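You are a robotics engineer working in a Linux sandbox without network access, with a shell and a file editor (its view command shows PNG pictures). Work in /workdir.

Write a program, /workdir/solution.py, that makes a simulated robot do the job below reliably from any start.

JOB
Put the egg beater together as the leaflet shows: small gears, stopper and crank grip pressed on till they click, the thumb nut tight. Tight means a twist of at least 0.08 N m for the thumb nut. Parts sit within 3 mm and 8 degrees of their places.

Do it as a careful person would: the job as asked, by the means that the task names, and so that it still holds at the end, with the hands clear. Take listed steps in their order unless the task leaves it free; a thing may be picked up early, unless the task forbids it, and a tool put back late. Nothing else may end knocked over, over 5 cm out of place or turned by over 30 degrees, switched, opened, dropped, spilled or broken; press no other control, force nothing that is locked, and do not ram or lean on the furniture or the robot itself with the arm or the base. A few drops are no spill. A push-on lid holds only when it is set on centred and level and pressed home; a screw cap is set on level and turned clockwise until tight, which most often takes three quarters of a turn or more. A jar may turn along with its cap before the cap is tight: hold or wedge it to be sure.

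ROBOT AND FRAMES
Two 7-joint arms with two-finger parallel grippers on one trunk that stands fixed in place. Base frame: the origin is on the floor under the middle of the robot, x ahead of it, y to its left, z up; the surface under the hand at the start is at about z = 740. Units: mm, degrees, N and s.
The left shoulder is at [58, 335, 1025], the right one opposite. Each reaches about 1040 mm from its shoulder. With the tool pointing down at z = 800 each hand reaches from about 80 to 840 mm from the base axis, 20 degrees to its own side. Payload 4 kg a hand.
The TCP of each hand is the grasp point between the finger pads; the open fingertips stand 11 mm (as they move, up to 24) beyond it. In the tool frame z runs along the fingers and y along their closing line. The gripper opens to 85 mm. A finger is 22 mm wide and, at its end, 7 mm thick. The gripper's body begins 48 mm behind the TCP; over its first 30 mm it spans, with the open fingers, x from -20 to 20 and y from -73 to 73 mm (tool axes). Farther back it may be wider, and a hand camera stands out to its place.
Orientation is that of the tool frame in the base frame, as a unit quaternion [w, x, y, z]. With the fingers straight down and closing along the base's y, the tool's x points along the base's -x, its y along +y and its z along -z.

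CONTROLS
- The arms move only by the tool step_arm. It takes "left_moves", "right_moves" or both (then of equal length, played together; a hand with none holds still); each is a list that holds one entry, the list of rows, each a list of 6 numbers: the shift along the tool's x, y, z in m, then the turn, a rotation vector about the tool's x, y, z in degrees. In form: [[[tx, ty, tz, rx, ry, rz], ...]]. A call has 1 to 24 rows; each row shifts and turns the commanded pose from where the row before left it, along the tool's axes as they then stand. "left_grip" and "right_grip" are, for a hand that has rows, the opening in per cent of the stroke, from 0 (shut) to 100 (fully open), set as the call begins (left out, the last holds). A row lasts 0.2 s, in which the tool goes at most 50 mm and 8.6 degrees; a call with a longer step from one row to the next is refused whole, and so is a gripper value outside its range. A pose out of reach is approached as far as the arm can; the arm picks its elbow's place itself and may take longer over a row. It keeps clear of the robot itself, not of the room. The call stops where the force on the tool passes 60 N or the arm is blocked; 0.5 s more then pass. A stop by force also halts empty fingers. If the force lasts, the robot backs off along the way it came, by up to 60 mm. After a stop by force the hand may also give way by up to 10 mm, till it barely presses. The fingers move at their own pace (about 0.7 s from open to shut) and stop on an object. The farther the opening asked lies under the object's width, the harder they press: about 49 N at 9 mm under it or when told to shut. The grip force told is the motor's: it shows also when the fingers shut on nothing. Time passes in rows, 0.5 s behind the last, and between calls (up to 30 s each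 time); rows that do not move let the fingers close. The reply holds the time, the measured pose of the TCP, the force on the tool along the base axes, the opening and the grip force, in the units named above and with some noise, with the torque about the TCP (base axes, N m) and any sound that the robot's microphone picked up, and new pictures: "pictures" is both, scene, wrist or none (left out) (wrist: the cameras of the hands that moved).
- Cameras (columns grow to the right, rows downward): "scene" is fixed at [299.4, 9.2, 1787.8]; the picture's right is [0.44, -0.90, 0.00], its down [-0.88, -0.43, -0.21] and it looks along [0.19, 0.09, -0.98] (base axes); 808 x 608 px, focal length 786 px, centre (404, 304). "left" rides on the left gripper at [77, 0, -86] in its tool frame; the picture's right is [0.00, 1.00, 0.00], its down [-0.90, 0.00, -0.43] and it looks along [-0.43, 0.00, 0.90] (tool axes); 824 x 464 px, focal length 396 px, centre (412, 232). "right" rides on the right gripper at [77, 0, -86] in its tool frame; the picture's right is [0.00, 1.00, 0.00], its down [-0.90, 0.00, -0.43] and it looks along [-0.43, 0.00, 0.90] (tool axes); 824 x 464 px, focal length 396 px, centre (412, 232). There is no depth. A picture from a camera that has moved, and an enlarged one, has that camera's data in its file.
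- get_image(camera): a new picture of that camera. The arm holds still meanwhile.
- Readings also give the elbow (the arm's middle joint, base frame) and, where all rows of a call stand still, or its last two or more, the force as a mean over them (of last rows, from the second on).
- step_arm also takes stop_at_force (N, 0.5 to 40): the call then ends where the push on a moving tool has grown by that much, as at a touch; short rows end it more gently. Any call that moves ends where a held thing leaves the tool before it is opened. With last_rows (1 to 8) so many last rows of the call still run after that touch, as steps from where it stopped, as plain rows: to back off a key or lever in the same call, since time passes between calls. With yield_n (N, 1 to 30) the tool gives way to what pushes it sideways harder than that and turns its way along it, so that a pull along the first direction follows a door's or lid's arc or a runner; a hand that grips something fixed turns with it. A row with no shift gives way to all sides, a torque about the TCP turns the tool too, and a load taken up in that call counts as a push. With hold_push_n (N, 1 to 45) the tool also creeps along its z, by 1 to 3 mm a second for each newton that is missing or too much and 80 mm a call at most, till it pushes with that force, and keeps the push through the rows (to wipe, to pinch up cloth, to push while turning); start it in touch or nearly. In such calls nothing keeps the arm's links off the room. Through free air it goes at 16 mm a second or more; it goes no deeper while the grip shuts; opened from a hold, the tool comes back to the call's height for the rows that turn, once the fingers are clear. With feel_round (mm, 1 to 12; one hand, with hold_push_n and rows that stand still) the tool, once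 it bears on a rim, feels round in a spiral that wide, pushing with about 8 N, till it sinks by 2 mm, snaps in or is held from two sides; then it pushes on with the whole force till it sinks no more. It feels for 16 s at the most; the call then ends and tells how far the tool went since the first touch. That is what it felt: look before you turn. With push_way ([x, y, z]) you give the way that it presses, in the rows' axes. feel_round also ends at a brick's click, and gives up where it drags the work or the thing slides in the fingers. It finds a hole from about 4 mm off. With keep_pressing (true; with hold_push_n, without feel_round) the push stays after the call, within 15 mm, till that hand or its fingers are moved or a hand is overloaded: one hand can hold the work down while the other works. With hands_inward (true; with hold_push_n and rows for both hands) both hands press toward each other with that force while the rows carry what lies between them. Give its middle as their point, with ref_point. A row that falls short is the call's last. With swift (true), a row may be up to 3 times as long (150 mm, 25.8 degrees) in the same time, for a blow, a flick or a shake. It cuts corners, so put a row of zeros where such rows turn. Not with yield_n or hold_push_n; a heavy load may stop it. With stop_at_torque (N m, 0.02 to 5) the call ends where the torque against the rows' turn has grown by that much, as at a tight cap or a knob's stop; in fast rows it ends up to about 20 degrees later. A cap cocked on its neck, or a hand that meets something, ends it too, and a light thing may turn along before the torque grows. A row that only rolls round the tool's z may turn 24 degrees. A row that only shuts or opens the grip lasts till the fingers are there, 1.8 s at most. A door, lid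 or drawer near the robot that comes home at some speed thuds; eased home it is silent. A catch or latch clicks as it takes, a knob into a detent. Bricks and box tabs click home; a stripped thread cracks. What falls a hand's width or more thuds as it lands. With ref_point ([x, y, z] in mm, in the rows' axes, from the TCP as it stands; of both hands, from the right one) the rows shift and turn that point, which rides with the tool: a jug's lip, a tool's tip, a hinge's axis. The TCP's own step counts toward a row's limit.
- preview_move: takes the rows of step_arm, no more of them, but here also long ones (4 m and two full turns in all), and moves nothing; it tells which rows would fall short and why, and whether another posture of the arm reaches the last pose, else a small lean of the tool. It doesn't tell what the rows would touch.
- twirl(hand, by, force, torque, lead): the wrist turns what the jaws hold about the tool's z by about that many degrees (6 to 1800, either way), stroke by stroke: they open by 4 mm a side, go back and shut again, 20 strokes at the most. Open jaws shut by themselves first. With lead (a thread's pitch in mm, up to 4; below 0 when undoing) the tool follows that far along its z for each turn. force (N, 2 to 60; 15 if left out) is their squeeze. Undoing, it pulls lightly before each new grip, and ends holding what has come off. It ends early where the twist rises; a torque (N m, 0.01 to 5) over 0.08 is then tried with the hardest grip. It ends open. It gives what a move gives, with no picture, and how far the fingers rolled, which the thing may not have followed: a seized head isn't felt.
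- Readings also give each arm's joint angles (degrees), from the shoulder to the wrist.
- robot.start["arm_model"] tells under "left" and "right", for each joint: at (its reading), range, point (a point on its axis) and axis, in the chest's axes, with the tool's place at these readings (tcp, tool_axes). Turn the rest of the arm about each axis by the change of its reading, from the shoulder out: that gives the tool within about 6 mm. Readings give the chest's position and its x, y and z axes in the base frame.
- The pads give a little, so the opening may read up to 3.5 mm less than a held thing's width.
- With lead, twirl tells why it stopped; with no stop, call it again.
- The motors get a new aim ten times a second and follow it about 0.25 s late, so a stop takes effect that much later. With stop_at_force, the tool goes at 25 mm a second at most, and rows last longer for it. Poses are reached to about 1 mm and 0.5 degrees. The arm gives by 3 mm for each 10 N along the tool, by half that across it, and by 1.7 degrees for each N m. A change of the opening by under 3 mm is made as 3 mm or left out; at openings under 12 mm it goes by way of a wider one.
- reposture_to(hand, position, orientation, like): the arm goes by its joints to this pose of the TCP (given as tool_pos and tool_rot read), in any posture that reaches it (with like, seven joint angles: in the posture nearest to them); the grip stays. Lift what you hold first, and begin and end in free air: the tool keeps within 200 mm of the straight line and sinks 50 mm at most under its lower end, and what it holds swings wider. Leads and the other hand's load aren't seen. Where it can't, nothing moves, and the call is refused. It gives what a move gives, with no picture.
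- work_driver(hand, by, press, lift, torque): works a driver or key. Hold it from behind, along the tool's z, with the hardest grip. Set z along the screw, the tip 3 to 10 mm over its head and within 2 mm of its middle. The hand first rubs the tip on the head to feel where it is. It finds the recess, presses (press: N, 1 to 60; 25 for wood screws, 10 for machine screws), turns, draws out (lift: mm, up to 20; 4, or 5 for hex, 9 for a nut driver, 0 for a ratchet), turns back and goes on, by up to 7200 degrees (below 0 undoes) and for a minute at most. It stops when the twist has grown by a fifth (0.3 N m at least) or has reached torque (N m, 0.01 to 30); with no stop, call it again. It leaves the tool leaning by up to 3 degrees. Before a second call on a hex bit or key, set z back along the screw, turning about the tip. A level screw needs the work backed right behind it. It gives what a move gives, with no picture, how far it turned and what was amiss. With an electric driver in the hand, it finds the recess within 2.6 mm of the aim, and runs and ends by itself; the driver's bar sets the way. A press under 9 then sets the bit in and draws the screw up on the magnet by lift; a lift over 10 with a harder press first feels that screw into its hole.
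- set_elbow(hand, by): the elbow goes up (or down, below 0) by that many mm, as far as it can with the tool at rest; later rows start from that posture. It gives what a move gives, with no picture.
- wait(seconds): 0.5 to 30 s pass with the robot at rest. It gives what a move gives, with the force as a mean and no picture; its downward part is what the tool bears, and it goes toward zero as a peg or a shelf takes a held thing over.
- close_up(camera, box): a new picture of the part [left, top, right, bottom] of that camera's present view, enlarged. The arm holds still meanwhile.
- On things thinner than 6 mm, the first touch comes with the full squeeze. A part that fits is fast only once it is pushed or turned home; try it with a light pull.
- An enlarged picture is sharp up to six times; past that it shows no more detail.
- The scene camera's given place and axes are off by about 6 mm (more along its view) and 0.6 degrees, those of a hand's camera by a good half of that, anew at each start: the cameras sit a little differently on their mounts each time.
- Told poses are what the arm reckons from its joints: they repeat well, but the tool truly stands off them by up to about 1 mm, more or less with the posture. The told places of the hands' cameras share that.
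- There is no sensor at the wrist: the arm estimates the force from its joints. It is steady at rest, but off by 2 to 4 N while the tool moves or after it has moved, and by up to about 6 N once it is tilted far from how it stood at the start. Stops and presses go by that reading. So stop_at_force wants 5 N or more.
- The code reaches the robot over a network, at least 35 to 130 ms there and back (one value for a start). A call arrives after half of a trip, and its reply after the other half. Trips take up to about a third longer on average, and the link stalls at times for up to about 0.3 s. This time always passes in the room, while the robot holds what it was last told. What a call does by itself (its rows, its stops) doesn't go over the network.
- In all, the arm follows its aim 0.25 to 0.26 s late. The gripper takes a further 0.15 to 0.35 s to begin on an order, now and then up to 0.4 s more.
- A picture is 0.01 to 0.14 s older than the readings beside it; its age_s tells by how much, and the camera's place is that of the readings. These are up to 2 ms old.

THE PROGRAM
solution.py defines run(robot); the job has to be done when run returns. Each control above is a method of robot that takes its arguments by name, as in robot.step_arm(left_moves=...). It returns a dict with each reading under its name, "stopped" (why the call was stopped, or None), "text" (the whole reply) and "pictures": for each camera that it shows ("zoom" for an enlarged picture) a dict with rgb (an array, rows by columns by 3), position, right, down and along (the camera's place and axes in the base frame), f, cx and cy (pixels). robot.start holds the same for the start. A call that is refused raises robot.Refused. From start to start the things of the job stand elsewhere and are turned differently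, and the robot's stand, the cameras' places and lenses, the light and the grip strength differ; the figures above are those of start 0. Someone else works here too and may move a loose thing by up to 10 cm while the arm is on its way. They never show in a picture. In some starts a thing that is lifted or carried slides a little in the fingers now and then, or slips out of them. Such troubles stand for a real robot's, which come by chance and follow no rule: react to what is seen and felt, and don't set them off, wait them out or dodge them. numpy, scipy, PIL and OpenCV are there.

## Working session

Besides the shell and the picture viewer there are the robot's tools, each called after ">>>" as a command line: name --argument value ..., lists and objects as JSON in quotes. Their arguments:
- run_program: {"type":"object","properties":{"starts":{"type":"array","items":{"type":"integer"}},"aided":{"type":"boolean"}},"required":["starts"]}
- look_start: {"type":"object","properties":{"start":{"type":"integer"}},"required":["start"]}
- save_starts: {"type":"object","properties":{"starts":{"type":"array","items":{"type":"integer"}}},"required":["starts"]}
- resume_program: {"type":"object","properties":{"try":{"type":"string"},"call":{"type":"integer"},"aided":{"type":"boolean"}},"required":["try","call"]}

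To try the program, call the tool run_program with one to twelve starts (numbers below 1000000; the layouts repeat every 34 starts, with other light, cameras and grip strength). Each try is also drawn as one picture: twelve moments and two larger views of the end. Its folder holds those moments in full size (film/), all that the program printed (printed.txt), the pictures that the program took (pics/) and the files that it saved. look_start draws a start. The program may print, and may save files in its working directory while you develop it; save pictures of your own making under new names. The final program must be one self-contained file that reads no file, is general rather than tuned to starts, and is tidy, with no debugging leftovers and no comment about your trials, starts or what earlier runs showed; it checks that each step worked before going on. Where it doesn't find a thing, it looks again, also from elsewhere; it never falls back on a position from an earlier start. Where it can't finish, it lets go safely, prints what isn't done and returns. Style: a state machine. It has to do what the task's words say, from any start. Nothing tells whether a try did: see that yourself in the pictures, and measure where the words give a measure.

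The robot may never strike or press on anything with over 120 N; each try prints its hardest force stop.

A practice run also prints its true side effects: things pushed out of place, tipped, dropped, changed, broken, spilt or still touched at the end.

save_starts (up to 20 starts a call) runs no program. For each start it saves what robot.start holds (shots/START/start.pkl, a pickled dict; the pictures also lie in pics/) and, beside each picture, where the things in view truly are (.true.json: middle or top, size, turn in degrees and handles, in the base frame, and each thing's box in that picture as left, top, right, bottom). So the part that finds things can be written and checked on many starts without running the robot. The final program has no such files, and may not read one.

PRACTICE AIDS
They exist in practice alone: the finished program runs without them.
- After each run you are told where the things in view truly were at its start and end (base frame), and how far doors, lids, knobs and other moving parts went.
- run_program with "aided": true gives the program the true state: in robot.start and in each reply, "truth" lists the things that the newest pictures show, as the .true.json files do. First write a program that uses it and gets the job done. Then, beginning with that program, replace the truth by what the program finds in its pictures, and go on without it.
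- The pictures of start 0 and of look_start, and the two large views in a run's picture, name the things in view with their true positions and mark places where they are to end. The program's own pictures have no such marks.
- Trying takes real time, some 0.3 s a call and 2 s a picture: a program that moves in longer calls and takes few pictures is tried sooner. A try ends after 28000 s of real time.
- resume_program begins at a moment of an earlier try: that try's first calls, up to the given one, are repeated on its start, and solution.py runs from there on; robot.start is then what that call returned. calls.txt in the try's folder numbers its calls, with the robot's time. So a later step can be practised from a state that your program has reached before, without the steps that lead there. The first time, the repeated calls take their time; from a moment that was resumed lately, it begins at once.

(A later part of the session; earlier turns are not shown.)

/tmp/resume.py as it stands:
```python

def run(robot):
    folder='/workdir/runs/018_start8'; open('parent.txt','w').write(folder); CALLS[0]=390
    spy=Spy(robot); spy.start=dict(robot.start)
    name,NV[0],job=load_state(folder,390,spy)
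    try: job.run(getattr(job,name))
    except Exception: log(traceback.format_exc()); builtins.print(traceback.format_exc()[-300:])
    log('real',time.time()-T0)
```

```bash
cd /workdir && ls && wc -l src/*.py dev/*.py && cat build.sh resume.sh lg.sh
```

```text
__pycache__
build.sh
dev
lay.py
lg.sh
mont.py
pics
resume.sh
runs
shots
solution.py
src
start0
v
   107 src/10_geometry.py
   194 src/20_shapes.py
   300 src/30_vision.py
   208 src/40_kit.py
    43 src/45_gripper.py
   100 src/50_world.py
   233 src/60_arm.py
   171 src/65_finding.py
    55 src/70_views.py
   153 src/72_lookout.py
   219 src/75_planning.py
   127 src/80_steps.py
   409 src/90_assembly.py
     9 dev/e1.py
    17 dev/e2.py
    26 dev/e3.py
    27 dev/e4.py
    15 dev/e5.py
    17 dev/e6.py
     7 dev/fb0.py
    58 dev/lib0.py
    96 dev/log.py
    26 dev/off.py
     4 dev/pl.py
    51 dev/shapes0.py
     9 dev/sv.py
    15 dev/t_plan.py
    59 dev/vt.py
    18 dev/x1.py
  2773 total
#!/bin/bash
# usage: build.sh [dev files...]
cd /workdir; cat src/*.py "$@" > solution.py; python3 -m py_compile solution.py && wc -l solution.py
#!/bin/bash
# usage: resume.sh runs/NNN_startS CALL [dev files]; then call resume_program(try, CALL)
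cd /workdir; d=$1; c=$2; shift; shift
cat > /tmp/resume.py <<X

def run(robot):
    folder='/workdir/$d'; open('parent.txt','w').write(folder); CALLS[0]=$c
    spy=Spy(robot); spy.start=dict(robot.start)
    name,NV[0],job=load_state(folder,$c,spy)
    try: job.go_on(getattr(job,name))
    except Exception: log(traceback.format_exc()); builtins.print(traceback.format_exc()[-300:])
    log('real',time.time()-T0)
X
./build.sh dev/log.py /tmp/resume.py "$@"
#!/bin/bash
# lg.sh run start [from-pattern] [n lines]
f=$(ls -d /workdir/runs/$(printf %03d $1)_start$2)/log.txt
sed -n "/${3:-next_step}/,\$p" $f | sed -E 's/\[ +/[/g; s/ +/ /g; s/ M\[[^]]*\]//; s/step_arm //; s/fit_closely/fc/; s/ t0.0@-?[0-9]+//' | grep -v '^== \(next_step\|choose_grasp\|carry\|set_down\)' | head -${4:-100} | cut -c1-${5:-260}
```

```bash
cd /workdir && cat src/10_geometry.py src/20_shapes.py src/40_kit.py
```

```text
import contextlib
import functools
import itertools
import math
import re
from dataclasses import dataclass, field

import cv2
import numpy as np
from scipy.spatial.transform import Rotation

# ---------------------------------------------------------------------------
# Geometry (mm and degrees)
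# ---------------------------------------------------------------------------

UP = np.array([0.0, 0.0, 1.0])


def unit(v):
    v = np.asarray(v, float)
    return v / np.maximum(np.linalg.norm(v, axis=-1, keepdims=True), 1e-12)


def turn(axis, degrees):
    """Rotation matrix about an axis."""
    return Rotation.from_rotvec(unit(axis) * math.radians(degrees)).as_matrix()


def heading(degrees):
    return np.array([math.cos(math.radians(degrees)), math.sin(math.radians(degrees)), 0.0])


def bearing(v):
    return math.degrees(math.atan2(v[1], v[0]))


def angle_between(a, b):
    return math.degrees(math.acos(np.clip(unit(a) @ unit(b), -1.0, 1.0)))


def wrap(degrees, period=360.0):
    return (degrees + period / 2) % period - period / 2


def frame(z, x_hint=(1.0, 0.0, 0.0)):
    """Rotation matrix with this z axis and its x axis as near to the hint as can be."""
    z = unit(z)
    y = np.cross(z, x_hint)
    if np.linalg.norm(y) < 1e-6:
        y = np.cross(z, (0.3, 1.0, 0.2))
    y = unit(y)
    return np.column_stack([np.cross(y, z), y, z])


class Pose:
    """A rigid placement: position p and rotation R."""

    def __init__(self, p=(0.0, 0.0, 0.0), R=None):
        self.p = np.array(p, float)
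        self.R = np.eye(3) if R is None else np.array(R, float)

    def __matmul__(self, other):
        return Pose(self.p + self.R @ other.p, self.R @ other.R)

    def inverse(self):
        return Pose(-self.R.T @ self.p, self.R.T)

    def apply(self, points):
        return np.asarray(points, float) @ self.R.T + self.p

    def local(self, points):
        return (np.asarray(points, float) - self.p) @ self.R

    def shifted(self, offset):
        return Pose(self.p + offset, self.R)

    def raised(self, mm):
        return self.shifted(UP * mm)

    def nudged(self, step):
        """Shifted by step[:3] and turned about its own origin by the rotation vector step[3:]."""
        return Pose(self.p + step[:3], Rotation.from_rotvec(step[3:]).as_matrix() @ self.R)

    def spun(self, degrees):
        return Pose(self.p, self.R @ turn(UP, degrees))

    def towards(self, other, share):
        vector = Rotation.from_matrix(other.R @ self.R.T).as_rotvec()
        return self.nudged(share * np.concatenate([other.p - self.p, vector]))

    def distance(self, other):
        return float(np.linalg.norm(other.p - self.p))

    def angle(self, other):
        return math.degrees(Rotation.from_matrix(other.R @ self.R.T).magnitude())

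    @property
    def axis(self):
        return self.R[:, 2]

    @property
    def tilt(self):
        return angle_between(self.axis, UP)

    @property
    def yaw(self):
        return bearing(self.R[:, 0])


# ---------------------------------------------------------------------------
# Shapes: the edges that a camera sees of a thing, and the solid that hides them
# ---------------------------------------------------------------------------

def rectangle(half_x, half_y):
    return np.array([(half_x, half_y), (-half_x, half_y), (-half_x, -half_y), (half_x, -half_y)])


def ring(radius, z, count):
    a = (np.arange(count) + 0.5) * 2 * np.pi / count
    return np.column_stack([radius * np.cos(a), radius * np.sin(a), np.full(count, z)])


def box_skin(low, high, spacing):
    """Points all over a box's faces."""
    ticks = [np.linspace(a, b, 1 + math.ceil((b - a) / spacing)) for a, b in zip(low, high)]
    grid = np.stack(np.meshgrid(*ticks), axis=-1).reshape(-1, 3)
    return grid[np.any((grid == low) | (grid == high), axis=1)]


def excess_distance(excess):
    return np.linalg.norm(np.maximum(excess, 0.0), axis=-1) + np.minimum(excess.max(axis=-1), 0.0)


class Shape:
    """A thing's model in its own frame, z along its axis."""

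    SIGHT_STEPS = np.concatenate([[0.8, 1.5], np.arange(2.5, 30, 1.5), np.arange(30, 90, 3.0)])

    def __init__(self, spin_period=0.0):
        self.spin_period = spin_period
        self.points = np.zeros((0, 3))
        self.tangents = np.zeros((0, 3))
        self.cones = []
        self.solids = []
        self.hollows = []
        self.boxes = []
        self.drums = []
        self.pieces = []

    def add_edges(self, points, tangents):
        self.points = np.vstack([self.points, points])
        self.tangents = np.vstack([self.tangents, unit(tangents)])

    def circle(self, radius, z, at=(0.0, 0.0), count=40):
        spokes = ring(1.0, 0.0, count)
        self.add_edges(radius * spokes + (*at, z), np.cross(UP, spokes))

    def line(self, a, b, count):
        a, b = np.array(a, float), np.array(b, float)
        share = (np.arange(count)[:, None] + 0.5) / count
        self.add_edges(a + share * (b - a), np.tile(b - a, (count, 1)))

    def outline(self, corners, z, count):
        for a, b in zip(corners, np.roll(corners, -1, axis=0)):
            self.line((*a, z), (*b, z), count)

    def rounded_outline(self, half_x, half_y, corner, z, count):
        for side in (1, -1):
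            self.line((corner - half_x, side * half_y, z), (half_x - corner, side * half_y, z), count)
            self.line((side * half_x, corner - half_y, z), (side * half_x, half_y - corner, z), count)
        spokes = ring(1.0, 0.0, 16)
        middles = np.sign(spokes) * (half_x - corner, half_y - corner, 0.0) + UP * z
        self.add_edges(middles + corner * spokes, np.cross(UP, spokes))

    def bulk(self, profile, at=(0.0, 0.0)):
        """Room that is taken up round an axis, from (radius, z) pairs in rising z."""
        for (r0, z0), (r1, z1) in zip(profile, profile[1:]):
            if z1 > z0:
                self.drums.append((*at, max(r0, r1), z0, z1))
                self.pieces.append(np.vstack([ring(r0, z0, 16), ring(r1, z1, 16)]) + (*at, 0.0))

    def lathe(self, profile, at=(0.0, 0.0), count=40, rims=None, flank=5):
        """A turned solid from (radius, z) pairs in rising z; rims picks the pairs that show as edges."""
        profile = np.array(profile, float)
        for radius, z in profile if rims is None else profile[list(rims)]:
            self.circle(radius, z, at, count)
        for (r0, z0), (r1, z1) in zip(profile, profile[1:]):
            if z1 - z0 > 2.6:
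                self.cones += [(*at, r0 + s * (r1 - r0), z0 + s * (z1 - z0), (r1 - r0) / (z1 - z0))
                               for s in (np.arange(flank) + 0.5) / flank]
        self.bulk(profile, at)
        heights = profile[:, 1] + 1e-6 * np.arange(len(profile))
        self.solids.append(lambda q: np.hypot(q[..., 0] - at[0], q[..., 1] - at[1])
                           < np.interp(q[..., 2], heights, profile[:, 0], 0.0, 0.0) - 0.1)

    def block(self, low, high, opaque=True):
        low, high = np.array(low, float), np.array(high, float)
        self.boxes.append((low, high))
        self.pieces.append(box_skin(low, high, 25.0))
        if opaque:
            self.solids.append(lambda q: np.all((q > low + 0.1) & (q < high - 0.1), axis=-1))

    def bore(self, radius, z0, z1, at=(0.0, 0.0), count=24, mouths=(0, 1)):
        for mouth in mouths:
            self.circle(radius, (z0, z1)[mouth], at, count)
        self.hollows.append(lambda q: (np.hypot(q[..., 0] - at[0], q[..., 1] - at[1]) < radius + 0.1)
                            & (q[..., 2] > z0 - 0.2) & (q[..., 2] < z1 + 0.2))

    def cog(self, teeth, root, tip, root_width, tip_width, height):
        """A spur gear with a tooth along x."""
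        half = np.array([math.asin(root_width / 2 / root), math.asin(tip_width / 2 / tip)])
        angles = np.array([-half[0], -half[1], half[1], half[0]])
        radii = np.array([root, tip, tip, root])
        pitch = 2 * np.pi / teeth
        corners = np.array([(r * math.cos(a + k * pitch), r * math.sin(a + k * pitch))
                            for k in range(teeth) for a, r in zip(angles, radii)])
        self.outline(corners, height, 1)
        self.outline(corners, 0.0, 1)
        for corner in np.vstack([corners[1::4], corners[2::4]]):
            self.line((*corner, 0.0), (*corner, height), 1)
        self.bulk([(tip, 0.0), (tip, height)])

        def solid(q):
            a = (np.arctan2(q[..., 1], q[..., 0]) + pitch / 2) % pitch - pitch / 2
            return ((np.hypot(q[..., 0], q[..., 1]) < np.interp(a, angles, radii) - 0.2)
                    & (q[..., 2] > 0.1) & (q[..., 2] < height - 0.1))
        self.solids.append(solid)

    def hull(self):
        """Points all over the outside."""
        return np.unique(np.vstack(self.pieces), axis=0)

    def core(self):
        """Points well inside the solid, where a picture shows its colour."""
        ticks = np.linspace(self.hull.min(axis=0), self.hull.max(axis=0), 23).T
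        grid = np.stack(np.meshgrid(*ticks), axis=-1).reshape(-1, 3)
        probes = 1.5 * np.vstack([np.eye(3), -np.eye(3)])
        inside = grid[self.contains(grid[:, None] + probes).all(axis=1)]
        return inside[::max(1, len(inside) // 150)]

    def middle(self):
        return (self.hull.min(axis=0) + self.hull.max(axis=0)) / 2

    def radius(self):
        return float(np.linalg.norm(self.hull - self.middle, axis=1).max())

    def misfit(self, a, b):
        """How far apart two placements of the shape are (mm), and by how much they are turned (degrees)."""
        turned = angle_between(a.axis, b.axis)
        if self.spin_period:
            turned = max(turned, abs(wrap(bearing((a.R.T @ b.R)[:, 0]), self.spin_period)))
        return float(np.linalg.norm(a.apply(self.middle) - b.apply(self.middle))), turned

    def alike(self, a, b, slack):
        apart, turned = self.misfit(a, b)
        return apart < slack and math.radians(turned) * self.radius < slack

    def contains(self, q):
        inside = np.zeros(q.shape[:-1], bool)
        for solid in self.solids:
            inside |= solid(q)
        for hollow in self.hollows:
            inside &= ~hollow(q)
        return inside

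    def distance(self, q):
        """How far points are from the room that the thing takes up; below 0 inside it."""
        nearest = np.full(q.shape[:-1], np.inf)
        for low, high in self.boxes:
            nearest = np.minimum(nearest, excess_distance(np.maximum(low - q, q - high)))
        for x, y, radius, z0, z1 in self.drums:
            excess = [np.hypot(q[..., 0] - x, q[..., 1] - y) - radius, np.maximum(z0 - q[..., 2], q[..., 2] - z1)]
            nearest = np.minimum(nearest, excess_distance(np.stack(excess, axis=-1)))
        return nearest

    def hides(self, points, eye):
        rays = unit(eye - points)
        return self.contains(points[:, None] + self.SIGHT_STEPS[:, None] * rays[:, None]).any(axis=1)

    def edges(self, eye):
        """Creases and the limbs of round flanks for an eye there, and which of them exist."""
        if not self.cones:
            return self.points, self.tangents, np.ones(len(self.points), bool)
        x, y, radius, z, slope = np.tile(np.array(self.cones), (2, 1)).T
        side = np.repeat([1.0, -1.0], len(self.cones))
        cosine = (radius + slope * (eye[2] - z)) / np.maximum(np.hypot(eye[0] - x, eye[1] - y), 1e-6)
        a = np.arctan2(eye[1] - y, eye[0] - x) + side * np.arccos(np.clip(cosine, -1, 1))
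        limbs = np.column_stack([x + radius * np.cos(a), y + radius * np.sin(a), z])
        along = unit(np.column_stack([slope * np.cos(a), slope * np.sin(a), np.ones(len(a))]))
        return (np.vstack([self.points, limbs]), np.vstack([self.tangents, along]),
                np.concatenate([np.ones(len(self.points), bool), np.abs(cosine) < 0.9]))

    def contour(self, eye):
        points, tangents, exist = self.edges(eye)
        seen = exist & ~self.hides(points, eye)
        return points[seen], tangents[seen]



# ---------------------------------------------------------------------------
# The kit and what stands round it
# ---------------------------------------------------------------------------

TABLE = 740.0
MAT_THICKNESS = 8.0
MAT = TABLE + MAT_THICKNESS
MAT_HALF = np.array([170.0, 367.5])
WHISK_X = 44.0
FILLER = (69.0, -40.0)
CRANK_LENGTH = 58.0
DECK_OVER_TUB = 85.0
THREAD_PITCH = 1.25


def mat_shape():
    shape = Shape(180)
    shape.rounded_outline(*MAT_HALF, 20, MAT_THICKNESS, 60)
    shape.block((*-MAT_HALF, 0), (*MAT_HALF, MAT_THICKNESS))
    return shape


def leaflet_shape():
    """The leaflet leans back from its foot, which lies along y."""
    shape = Shape(360)
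    corners = [(0, -210, 2.4), (0, 210, 2.4), (150, 210, 262), (150, -210, 262)]
    for a, b in zip(corners, corners[1:] + corners[:1]):
        shape.line(a, b, 40)
    for step in range(12):
        shape.block((12.5 * step - 3, -215, 22 * step), (200, 215, 22 * step + 26), opaque=False)
    return shape


def stand_shape():
    shape = Shape(180)
    shape.outline(rectangle(80, 30), 69, 24)
    shape.outline(rectangle(80, 30), 63.5, 8)
    shape.block((-80, -30, 63.5), (80, 30, 69))
    shape.block((-80, -34, 0), (80, 34, 6))
    for side in (-1, 1):
        shape.bore(21.1, 63.5, 69, (40 * side, 0), 40)
        shape.block((76 * side - 4, -30, 0), (76 * side + 4, 30, 63.5))
    return shape


def tub_shape():
    shape = Shape(180)
    shape.rounded_outline(85, 55, 15, 78.5, 20)
    shape.rounded_outline(82.6, 52.6, 12.6, 78.5, 20)
    shape.rounded_outline(80, 50, 10, 0.3, 20)
    for side in (-1, 1):
        shape.block((-85, 53.7 * side - 1.3, 0), (85, 53.7 * side + 1.3, 80), opaque=False)
        shape.block((83.7 * side - 1.3, -55, 0), (83.7 * side + 1.3, 55, 80), opaque=False)
    return shape


def plate_shape():
    """The deck's bare plate, which shows whatever is built on it. The origin is the middle of the top face."""
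    shape = Shape(360)
    shape.outline(rectangle(87, 60), 0, 24)
    shape.outline(rectangle(87, 60), -4.8, 12)
    shape.block((-87, -60, -4.8), (87, 60, 0))
    return shape


def deck_shape():
    shape = plate_shape()
    shape.block((-80, -50, -11), (80, 50, -4.8), opaque=False)
    for side in (-1, 1):
        shape.bore(21, -4.8, 0, (WHISK_X * side, 0), 40)
    shape.bore(7.9, -4.8, 0, FILLER, 20)
    shape.lathe([(12, 0), (12, 4)], count=24, flank=2)
    shape.lathe([(7, 4), (7, 30.7), (6, 31.7)], count=20, rims=(1, 2), flank=8)
    shape.lathe([(4, 31.7), (4, 40.7), (3, 41.7)], count=12, rims=(2,), flank=3)
    return shape


def whisk_shape():
    """The origin is under the flange; the stub points along z."""
    shape = Shape()
    shape.lathe([(18.5, -5), (20.35, -3), (20.35, 0), (23.95, 0), (23.95, 3.7)], rims=(0, 1, 3, 4), count=48, flank=2)
    shape.lathe([(4, 3.7), (4, 15), (3, 16)], count=16, rims=(1, 2), flank=6)
    shape.lathe([(1.9, -58), (1.9, -5)], rims=(), flank=20)
    shape.bulk([(6, -62), (13, -54), (13, -22), (6, -10)])
    return shape


def gear_shape():
    shape = Shape(30)
    shape.cog(12, 12.05, 15.64, 3.9, 2.35, 12.4)
    shape.bore(4.4, 0, 12.4, count=32)
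    return shape


def stopper_shape():
    shape = Shape()
    shape.lathe([(5.9, 0), (7.6, 1.7), (7.6, 5), (12, 5), (12, 17), (11, 18)], rims=(0, 1, 3, 4))
    return shape


def wheel_shape():
    """The crank points along x."""
    shape = Shape(360)
    shape.cog(26, 28.17, 31.68, 4.3, 2.3, 10.85)
    shape.lathe([(14.9, 10.85), (14.9, 18.9)], flank=2)
    shape.bore(7.41, 0, 18.9, count=32)
    shape.block((10, -6.7, 14.5), (65.8, 6.7, 18))
    for z in (14.5, 18):
        shape.line((65.8, -6.7, z), (65.8, 6.7, z), 4)
        for y in (-6.7, 6.7):
            shape.line((15, y, z), (65.8, y, z), 12)
    shape.lathe([(4, 18), (4, 31.85), (3, 32.85)], at=(CRANK_LENGTH, 0), count=16, rims=(1, 2), flank=4)
    return shape


def collar_shape():
    shape = Shape()
    shape.lathe([(12.3, 0), (13, 0.7), (13, 6.35), (12.3, 7.05)], rims=(1, 2), flank=3)
    shape.bore(7.5, 0, 7.05, count=40)
    return shape


def nut_shape():
    shape = Shape()
    shape.lathe([(15.05, 0), (15.05, 13.5), (13.05, 15.5)], flank=3)
    shape.bore(4.5, 0, 13, mouths=(0,))
    return shape


def grip_shape():
    """The bored, narrow end is at the origin."""
    shape = Shape()
    shape.lathe([(8.4, 0), (9.03, 0.65), (9.08, 14.7), (10.3, 23.4), (11.52, 32.1), (9.5, 34.1)],
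                rims=(1, 4, 5), count=32, flank=6)
    shape.bore(4.36, 0, 15, mouths=(0,))
    return shape


@dataclass(frozen=True, eq=False)
class Hold:
    """A round stretch of a part that the pads can take. They come along the axis to one of some depths."""
    width: float
    span: tuple
    depths: tuple
    steepest: int = 70
    penalty: float = 0.0
    from_below: bool = False

    def fills(self, gap):
        return self.width - 7.0 < gap < self.width + 3.0


@dataclass(frozen=True, eq=False)
class Kind:
    """A sort of thing; rests are the tilts at which it lies by itself on a flat top."""
    name: str
    shape: Shape
    colour: str = ""
    rests: tuple = (0,)
    holds: tuple = ()


MAT_KIND = Kind("mat", mat_shape())
LEAFLET = Kind("leaflet", leaflet_shape())
STAND = Kind("whisk stand", stand_shape())
TUB = Kind("tub", tub_shape())
PLATE = Kind("deck plate", plate_shape())
DECK = Kind("deck", deck_shape(), "wood", (0,), (Hold(14, (4, 30), (8,), 40),))
WHISK = Kind("whisk", whisk_shape(), "wood", (79,),
             (Hold(8, (4, 15), (5.2,)),
              Hold(48, (0, 3.7), (-5,), penalty=3.0),
              Hold(48, (0, 3.7), (8.5,), penalty=3.0, from_below=True)))
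GEAR = Kind("small gear", gear_shape(), "red", (0,), (Hold(31, (0, 12), (2, 5)),))
STOPPER = Kind("stopper", stopper_shape(), "yellow", (0, 90),
               (Hold(24, (5, 17), (6.6, 10)), Hold(24, (5, 17), (16, 13), penalty=1.0, from_below=True)))
WHEEL = Kind("crank wheel", wheel_shape(), "red", (0,),
             (Hold(30, (11, 19), (12.2,), 40), Hold(63, (0, 11), (2.5, 5), 40, 0.6)))
COLLAR = Kind("collar", collar_shape(), "grey", (0,), (Hold(26, (0.7, 6.4), (1.3, 2.6)),))
NUT = Kind("thumb nut", nut_shape(), "grey", (0, 90),
           (Hold(30, (0, 13.5), (3, 6)), Hold(30, (0, 13.5), (12, 9), penalty=1.0, from_below=True)))
GRIP = Kind("crank grip", grip_shape(), "wood", (86, 0),
            (Hold(23, (28, 32), (16, 21)), Hold(23, (20, 28), (32.5,), penalty=1.0, from_below=True)))
LOOSE_PARTS = ((DECK, 1), (WHEEL, 1), (WHISK, 2), (GEAR, 2), (STOPPER, 1), (GRIP, 1), (NUT, 1), (COLLAR, 1))


@dataclass(eq=False)
class Thing:
    kind: Kind
    pose: Pose
    built_in: bool = False

    @property
    def shape(self):
        return self.kind.shape

    @property
    def hull(self):
        return self.pose.apply(self.shape.hull)

    @property
    def pieces(self):
        return [self.pose.apply(piece) for piece in self.shape.pieces]

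    @property
    def middle(self):
        return self.pose.apply(self.shape.middle)
```

```bash
cd /workdir && cat src/30_vision.py src/45_gripper.py src/50_world.py
```

```text
# ---------------------------------------------------------------------------
# Pictures, and fitting shapes to the edges in them
# ---------------------------------------------------------------------------

DIRECTIONS = 8


def disc(radius):
    return cv2.getStructuringElement(cv2.MORPH_ELLIPSE, (2 * radius + 1, 2 * radius + 1))


class Lens:
    """What has been learnt about one camera: how it really sits, and the tint that it gives to grey."""

    def __init__(self):
        self.mount = Pose()
        self.cast = np.zeros(2)


class View:
    """A picture from a hand's camera."""

    def __init__(self, picture, lens, tool, gap):
        self.rgb = np.ascontiguousarray(picture["rgb"])
        axes = np.column_stack([picture["right"], picture["down"], picture["along"]])
        self.told = Pose(picture["position"], Rotation.from_matrix(axes).as_matrix())
        self.f = float(picture["f"])
        self.centre = np.array([picture["cx"], picture["cy"]], float) - 0.5
        self.size = np.array(self.rgb.shape[1::-1])
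        self.lens, self.tool, self.gap = lens, tool, gap
        self.levels = []
        self.edge_maps = {}

    @property
    def camera(self):
        return self.told @ self.lens.mount

    def project(self, points):
        q = self.camera.local(points)
        return self.centre + self.f * q[..., :2] / np.maximum(q[..., 2:], 1.0)

    def rays(self, pixels):
        flat = (np.asarray(pixels, float) - self.centre) / self.f
        return unit(np.concatenate([flat, np.ones_like(flat[..., :1])], axis=-1) @ self.camera.R.T)

    def on_level(self, pixels, z):
        """Where the pixels' rays meet the level plane at height z."""
        rays, eye = self.rays(pixels), self.camera.p
        return eye + rays * (z - eye[2]) / np.minimum(rays[..., 2:], -1e-3)

    def scale(self, point):
        """Pixels per mm at a point."""
        return self.f / np.maximum(self.camera.local(point)[..., 2], 1.0)

    def frames(self, points, border=3.0):
        pixels = self.project(points)
        return np.all((pixels > border) & (pixels < self.size - 1 - border), axis=-1)

    def fingers_hide(self, points):
        """Whether the camera's own fingers are in the way of each point."""
        hidden = np.zeros(len(points), bool)
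        eye, q = self.tool.local(self.camera.p), self.tool.local(points)
        ray = q - eye
        ray[np.abs(ray) < 1e-9] = 1e-9
        for low, high in finger_blocks(self.gap):
            a, b = (low - eye) / ray, (high - eye) / ray
            enter, leave = np.minimum(a, b).max(axis=1), np.maximum(a, b).min(axis=1)
            hidden |= (enter < leave) & (enter < 1.0) & (leave > 0.0)
        return hidden

    def cover(self, point_sets, grow=0):
        """A mask of the picture's pixels that the convex hulls of some sets of points take up."""
        mask = np.zeros(self.rgb.shape[:2], np.uint8)
        for points in point_sets:
            points = points[self.camera.local(points)[:, 2] > 5.0]
            if len(points) > 2:
                cv2.fillConvexPoly(mask, cv2.convexHull(np.rint(self.project(points)).astype(np.int32)), 1)
        return cv2.dilate(mask, disc(grow)) > 0

    def fingers(self):
        return self.cover([self.tool.apply(box_skin(low, high, 15.0)) for low, high in finger_blocks(self.gap)], 3)

    def raw_tints(self):
        """Per pixel, how much redder and how much yellower it is than it is green and blue."""
        red, green, blue = cv2.split(cv2.GaussianBlur(np.log(self.rgb.astype(np.float32) + 8.0), (0, 0), 1.0))
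        return np.dstack([red - green, green - blue])

    @property
    def tints(self):
        return self.raw_tints - self.lens.cast.astype(np.float32)

    def sample(self, picture, points):
        """A picture's values at those points that are in the frame and not behind the fingers."""
        points = points[self.frames(points)]
        column, row = np.rint(self.project(points[~self.fingers_hide(points)])).astype(int).T
        return picture[row, column]

    def level(self, n):
        """The picture at 1 / 2**n of its size, on a scale that evens out light and shade."""
        if not self.levels:
            self.levels.append(cv2.GaussianBlur(np.log(self.rgb.astype(np.float32) + 30.0), (0, 0), 0.8))
        while len(self.levels) <= n:
            self.levels.append(cv2.pyrDown(self.levels[-1]))
        return self.levels[n]

    def edge_map(self, slack):
        """For each direction, how clearly an edge runs that way within slack (px) of a pixel; and the map's step."""
        n = int(np.clip(math.floor(math.log2(max(slack, 1.0) / 1.5)), 0, 3))
        spread = max(1, round(slack / 2 ** n))
        if (n, spread) not in self.edge_maps:
            slopes = [cv2.Sobel(self.level(n), cv2.CV_32F, *way, scale=0.25) for way in ((1, 0), (0, 1))]
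            dx, dy = (np.dstack([d.mean(axis=2), 1.4 * (d - d.mean(axis=2, keepdims=True))]) for d in slopes)
            xx, yy, xy = (dx * dx).sum(axis=2), (dy * dy).sum(axis=2), (dx * dy).sum(axis=2)
            strength = np.sqrt(np.hypot(xx - yy, 2 * xy))
            strength = strength ** 2 / (strength ** 2 + 0.06 ** 2)
            across = 0.5 * np.arctan2(2 * xy, xx - yy)
            layers = np.stack([cv2.GaussianBlur(
                cv2.dilate(strength * np.sin(across - k * np.pi / DIRECTIONS) ** 12, disc(spread - 1)), (0, 0), 0.8)
                for k in range(DIRECTIONS)])
            layers -= 0.6 * layers.mean(axis=0)
            layers[:, self.fingers[::2 ** n, ::2 ** n]] = np.nan
            self.edge_maps[n, spread] = np.pad(layers, ((0, 0), (1, 1), (1, 1)), constant_values=np.nan)
        return self.edge_maps[n, spread], 2 ** n

    def search(self, pixels, normals, reach):
        """Offset (px) and strength of the most fitting edge along each normal, within reach (px)."""
        n = int(np.clip(math.ceil(math.log2(max(reach, 1.0) / 9.0)), 0, 4))
        span = int(max(3, math.ceil(reach / 2 ** n)))
        steps = np.arange(-span - 2, span + 3, dtype=np.float32)
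        across = np.array([-2.0, -1.0, 0.0, 1.0, 2.0])
        tangents = normals[:, ::-1] * [1, -1]
        grid = (pixels[:, None, None] / 2 ** n + steps[:, None, None] * normals[:, None, None]
                + across[:, None] * tangents[:, None, None]).astype(np.float32)
        strips = cv2.remap(self.level(n), grid.reshape(len(pixels), -1, 2), None, cv2.INTER_LINEAR,
                           borderMode=cv2.BORDER_REPLICATE)
        profile = strips.reshape(len(pixels), len(steps), len(across), 3).mean(axis=2)
        change = profile[:, 2:] - profile[:, :-2]
        grey = change.mean(axis=2, keepdims=True)
        slope = np.sqrt(grey[..., 0] ** 2 + 2.0 * ((change - grey) ** 2).sum(axis=2))
        before, here, after = slope[:, :-2], slope[:, 1:-1], slope[:, 2:]
        merit = np.where((here >= before) & (here > after), here / (here + 0.15), 0.0)
        merit *= np.exp(-0.5 * (steps[2:-2] / (0.7 * span)) ** 2)
        rows, best = np.arange(len(pixels)), merit.argmax(axis=1)
        a, b, c = before[rows, best], here[rows, best], after[rows, best]
        fine = np.clip(0.5 * (a - c) / np.minimum(a - 2 * b + c, -1e-6), -0.5, 0.5)
        return (steps[2:-2][best] + fine) * 2 ** n, np.where(merit[rows, best] > 0, b, 0.0)


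class Matches:
    """A shape's visible edge points in one view, with how far off (mm) the picture's edges lie."""

    FAINT = 0.03

    def __init__(self, view, shape, pose, reach, screens=()):
        camera = view.camera
        points, tangents = shape.contour(pose.local(camera.p))
        points, tangents = pose.apply(points), tangents @ pose.R.T
        planes = np.cross(unit(points - camera.p), tangents)
        keep = view.frames(points) & ~view.fingers_hide(points) & (np.linalg.norm(planes, axis=1) > 0.2)
        for other, place in screens:
            keep &= ~other.hides(place.local(points), place.local(camera.p))
        self.points, self.normals = points[keep], unit(planes[keep])
        self.offsets = self.strengths = np.zeros(0)
        self.pixel = 1.0
        if keep.any():
            flat = (self.normals @ camera.R)[:, :2]
            stretch = view.scale(self.points) / np.linalg.norm(flat, axis=1)
            self.pixel = 1.0 / float(np.median(stretch))
            found, self.strengths = view.search(view.project(self.points), unit(flat), reach / self.pixel)
            self.offsets = found / stretch
        self.reach = max(reach, 3.0 * self.pixel)

    def weights(self, left=None):
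        left = self.offsets if left is None else left
        return (self.strengths / (self.strengths + 3 * self.FAINT) * (self.strengths > self.FAINT / 2)
                / (1.0 + (left / (0.3 * self.reach)) ** 2) ** 2)

    def hits(self, tolerance):
        return (np.abs(self.offsets) < max(tolerance, 1.2 * self.pixel)) & (self.strengths > self.FAINT)


def motion_rows(points, normals, origin):
    """How the edge offsets answer a shift, and a turn about origin."""
    return np.hstack([normals, np.cross(points - origin, normals)])


def solve_edges(found, rows, stiffness, pull=0.0):
    """The step that best takes out the edge offsets, heeding stray ones less and less."""
    stacked, offsets = np.vstack(rows), np.concatenate([m.offsets for m in found])
    step = np.zeros(len(stiffness))
    for _ in range(3):
        w = np.concatenate([m.weights(m.offsets - r @ step) for m, r in zip(found, rows)])
        step = np.linalg.solve((stacked.T * w) @ stacked + stiffness, (stacked.T * w) @ offsets - pull)
    return step


FREE = np.eye(6)
UPRIGHT = FREE[:, [0, 1, 2, 5]]
LEVEL = FREE[:, [0, 1, 5]]


def across(view, pose):
    """The motions that one picture tells well: shifts across the line of sight, level ones by choice, and spin."""
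    shifts = unit(frame(pose.p - view.camera.p)[:, :2].T * (1.0, 1.0, 0.1))
    return np.column_stack([(*shifts[0], 0, 0, 0), (*shifts[1], 0, 0, 0), (0, 0, 0, *pose.axis)])


def fit(shape, pose, views, reach, freedom=FREE, screens=(), tolerance=0.25):
    """Move a shape onto the edges within reach of it; its pose, and the share of its edges that are borne out.

    Each view may sway a little from the others, as the arm stands off its told pose.
    """
    tolerance = max([tolerance] + [0.8 / float(view.scale(pose.p)) for view in views[:1]])
    count, own = len(views), freedom.shape[1]
    sway = np.zeros((count, 3))
    for reach in np.geomspace(max(reach, 1.5 * tolerance), 1.5 * tolerance, 7):
        found = [Matches(view, shape, pose.shifted(off), reach, screens) for view, off in zip(views, sway)]
        if sum(len(m.points) for m in found) < 12:
            return pose, 0.0
        rows = [np.hstack([motion_rows(m.points, m.normals, pose.p) @ freedom, np.kron(pick, m.normals)])
                for m, pick in zip(found, np.eye(count))]
        spring = 25.0 * reach ** 2 if count > 1 else 1e6
        stiffness = np.diag(np.concatenate([(0.02, 0.02, 0.02, 5, 5, 5) @ freedom ** 2, np.full(3 * count, spring)]))
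        step = solve_edges(found, rows, stiffness, np.concatenate([np.zeros(own), spring * sway.ravel()]))
        pose, sway = pose.nudged(freedom @ step[:own]), sway + step[own:].reshape(count, 3)
    hits = np.concatenate([Matches(view, shape, pose.shifted(off), 3 * tolerance, screens).hits(tolerance)
                           for view, off in zip(views, sway)])
    return pose, float(hits.sum()) / max(len(hits), 30)


def fit_closely(shape, pose, views, reach, freedom=FREE, screens=(), tries=10):
    """Fit again from poses round the best so far, as a fit may settle on a neighbouring edge."""
    chance = np.random.default_rng(0)
    spread = 0.45 * reach * np.repeat([1.0, 1.3 / shape.radius], 3)
    best, vain = fit(shape, pose, views, reach, freedom, screens), 0
    while vain < tries and best[1] < 0.9:
        start = best[0].nudged(spread * (freedom @ chance.normal(size=freedom.shape[1])))
        found = fit(shape, start, views, 0.7 * reach, freedom, screens)
        vain = 0 if found[1] > best[1] + 0.02 else vain + 1
        best = max(best, found, key=lambda result: result[1])
    return best


def scan(shape, poses, shifts, views, slack, keep=4, screens=()):
    """Try each pose at each shift against the pictures' edges; the best few that differ, best first."""
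    ranked = []
    for pose in poses:
        total, seen, most = np.zeros(len(shifts)), np.zeros(len(shifts)), 0
        for view in views:
            eye = view.camera.p
            points, tangents = shape.contour(pose.local(eye))
            every = max(1, len(points) // 90)
            points, tangents = pose.apply(points[::every]), tangents[::every] @ pose.R.T
            for other, place in screens:
                free = ~other.hides(place.local(points), place.local(eye))
                points, tangents = points[free], tangents[free]
            run = view.project(points + tangents) - view.project(points)
            layer = np.rint(np.arctan2(run[:, 1], run[:, 0]) * DIRECTIONS / np.pi).astype(int) % DIRECTIONS
            layers, step = view.edge_map(slack * float(view.scale(pose.p)))
            x, y, z = (view.camera.local(points).T[:, None] + (shifts @ view.camera.R).T[..., None]).astype(np.float32)
            zoom = view.f / step / np.maximum(z, 1.0)
            column = np.clip(x * zoom + (view.centre[0] / step + 1.5), 0, layers.shape[2] - 1).astype(np.int32)
            row = np.clip(y * zoom + (view.centre[1] / step + 1.5), 0, layers.shape[1] - 1).astype(np.int32)
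            answers = layers[layer, row, column]
            total += np.nansum(answers, axis=1)
            seen += np.isfinite(answers).sum(axis=1)
            most = max(most, len(points))
        scores = total / (seen + 0.4 * most + 10)
        for _ in range(max(2, keep // len(poses))):
            best = int(scores.argmax())
            ranked.append((scores[best], pose.shifted(shifts[best])))
            scores[np.linalg.norm(shifts - shifts[best], axis=1) < 4 * slack] = -np.inf
    found = []
    for _, pose in sorted(ranked, key=lambda item: -item[0]):
        if len(found) < keep and not any(shape.alike(pose, other, 4 * slack) for other in found):
            found.append(pose)
    return found


def level_shifts(reach_x, reach_y, step):
    x, y = (step * np.arange(-round(reach / step), round(reach / step) + 1) for reach in (reach_x, reach_y))
    return np.stack(np.meshgrid(x, y, [0.0]), axis=-1).reshape(-1, 3)


def calibrate(shape, pose, views):
    """Correct the mount of the camera that took these views of one thing, which stands level at a known height."""
    lens = views[0].lens
    stiffness = np.diag([0.01, 0.01, 1.0, 0.05, 0.05, 0.05, 2e3, 2e3, 2e3])
    for reach in np.geomspace(16.0, 0.7, 16):
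        found = [Matches(view, shape, pose, reach) for view in views]
        rows = [np.hstack([motion_rows(m.points, m.normals, pose.p) @ LEVEL,
                           -motion_rows(view.told.local(m.points), m.normals @ view.told.R, lens.mount.p)])
                for view, m in zip(views, found)]
        step = solve_edges(found, rows, stiffness)
        pose, lens.mount = pose.nudged(LEVEL @ step[:3]), lens.mount.nudged(step[3:])
    return fit(shape, pose, views, 2.0, LEVEL)


# ---------------------------------------------------------------------------
# The gripper (tool frame)
# ---------------------------------------------------------------------------

STROKE = 85.0
PAD_WIDTH = 22.0
WRIST_TO_TCP = 309.0
FINGERS_DOWN = np.diag([-1.0, 1.0, -1.0])
CAMERA_IN_TOOL = Pose((77.0, 0.0, -86.0), frame((-0.4314, 0.0, 0.9021), (0.0, 1.0, 0.0)))


def fingertip(gap):
    """How far the fingertips stand beyond the TCP; they swing on links."""
    link = 57.15
    return 24.4 - link + math.sqrt(link ** 2 - (gap / 2 - 5.7) ** 2)


def finger_blocks(gap, play=0.0):
    """Boxes round both fingers, from their tips back to the knuckles, as they open from gap by play."""
    inner, outer, tip = gap / 2, (gap + play) / 2, fingertip(gap)
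    knuckle = float(np.interp(gap + play, (0.0, 34.0, STROKE), (63.0, 68.0, 75.0)))
    one = [((-11, inner, tip - 7), (11, outer + 7.5, tip)),
           ((-11, inner, tip - 38), (11, outer + 13, tip - 7)),
           ((-14, inner + 1, tip - 42), (14, outer + 22, tip - 27)),
           ((-20, inner - 2, tip - 62), (20, outer + 33, tip - 39)),
           ((-20, 0, -60), (20, (outer + 33 + knuckle) / 2, tip - 58)),
           ((-22, 0, -98), (22, knuckle, -48))]
    other = [((low[0], -high[1], low[2]), (high[0], -low[1], high[2])) for low, high in one]
    return [(np.array(low, float), np.array(high, float)) for low, high in one + other]


@functools.lru_cache(maxsize=None)
def gripper_skin(gap, play=0.0):
    """Points all over the gripper, its camera and the wrist."""
    parts = [box_skin(low, high, 4.5 if high[0] < 12 else 11.0) for low, high in finger_blocks(gap, play)]
    housings = [((35, -16, -145), (100, 16, -83)), ((-59, -22, -127), (-30, 22, -83)),
                ((-40, -50, -172), (82, 50, -141))]
    parts += [box_skin(np.array(low), np.array(high), 14.0) for low, high in housings]
    parts += [ring(40.0, z, 16) for z in (-88, -104, -122)]
    parts += [ring(50.0, z, 12) for z in range(-190, -380, -30)]
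    return np.vstack(parts)


# ---------------------------------------------------------------------------
# What is known to be on the table, and how near the gripper comes to it
# ---------------------------------------------------------------------------

WORK_AREA = np.array([330.0, 490.0])


class World:
    FAR = 30.0

    def __init__(self):
        self.things = []

    def all(self, kind):
        return [thing for thing in self.things if thing.kind is kind]

    def the(self, kind):
        return next(iter(self.all(kind)), None)

    @staticmethod
    @contextlib.contextmanager
    def supposing(thing, pose):
        real, thing.pose = thing.pose, pose
        try:
            yield
        finally:
            thing.pose = real

    def on_mat(self, points):
        return self.the(MAT_KIND).pose.local(points)

    def in_work_area(self, point):
        return bool(np.all(np.abs(self.on_mat(point)[:2]) < WORK_AREA))

    def floor(self, points):
        """The height of the mat or the table under each point."""
        return np.where(np.all(np.abs(self.on_mat(points)[..., :2]) < MAT_HALF, axis=-1), MAT, TABLE)

    def shelf(self, point):
        """The height of the work's top if a point is over it, else None."""
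        tub = self.the(TUB)
        if tub is not None and np.all(np.abs(tub.pose.local(point)[:2]) < (90, 63)):
            return MAT + DECK_OVER_TUB
        return None

    def floors_near(self, point):
        """The heights at which a part may rest near a point."""
        return sorted({*self.floor(point + ring(35.0, 0.0, 12)), self.shelf(point)} - {None})

    def trespass(self, points, near):
        """How deep points dip into the room beyond the mat's ends, where cloths and dishes lie, save near a place."""
        beyond = np.abs(self.on_mat(points)[:, 1]) - MAT_HALF[1] - 12.0
        depth = np.minimum(beyond, TABLE + 55.0 - points[:, 2])
        return float(np.max(depth[np.linalg.norm(points - near, axis=1) > 45.0], initial=0.0))

    def hovering(self, thing, skip=()):
        """How far a thing is from resting on anything, or how deep it is sunk in."""
        return abs(float(self.distances(thing.hull, (thing, *skip)).min()))

    @staticmethod
    def overlap(a, b):
        return b.shape.distance(b.pose.local(a.pose.apply(a.shape.core))).min() < 0.0

    def distances(self, points, skip=(), ground=True):
        """Distance (up to FAR) from each point to the nearest thing."""
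        nearest = np.full(len(points), self.FAR)
        if ground:
            nearest = np.minimum(nearest, points[:, 2] - TABLE)
        for thing in self.things:
            if thing in skip or (thing.kind is MAT_KIND and not ground):
                continue
            hull = thing.hull
            low, high = hull.min(axis=0) - self.FAR, hull.max(axis=0) + self.FAR
            near = np.flatnonzero(points[:, 2] < high[2])
            near = near[np.all((points[near] > low) & (points[near] < high), axis=1)]
            nearest[near] = np.minimum(nearest[near], thing.shape.distance(thing.pose.local(points[near])))
        return nearest

    def clearance(self, poses, skin, skip=()):
        """For each pose, how near a skin of points that is put there comes to anything."""
        result = []
        for first in range(0, len(poses), 100):
            points = np.concatenate([pose.apply(skin) for pose in poses[first:first + 100]])
            result.append(self.distances(points, skip).reshape(-1, len(skin)).min(axis=1))
        return np.concatenate(result) if result else np.zeros(0)

    def in_sight(self, points, eye, skip=()):
        """The share of the points that nothing hides from an eye there."""
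        steps = np.arange(6.0, 170.0, 3.0)[:, None]
        trails = points[:, None] + steps * unit(eye - points)[:, None]
        free = self.distances(trails.reshape(-1, 3), skip, ground=False).reshape(len(points), -1) > 0.5
        return float(free.all(axis=1).mean())

    def screens(self, point, skip=()):
        """The things that may hide something at a point."""
        return [(thing.shape, thing.pose) for thing in self.things
                if thing not in skip and thing.kind not in (MAT_KIND, LEAFLET, TUB)
                and thing.shape.distance(thing.pose.local(point)) < 70]
```

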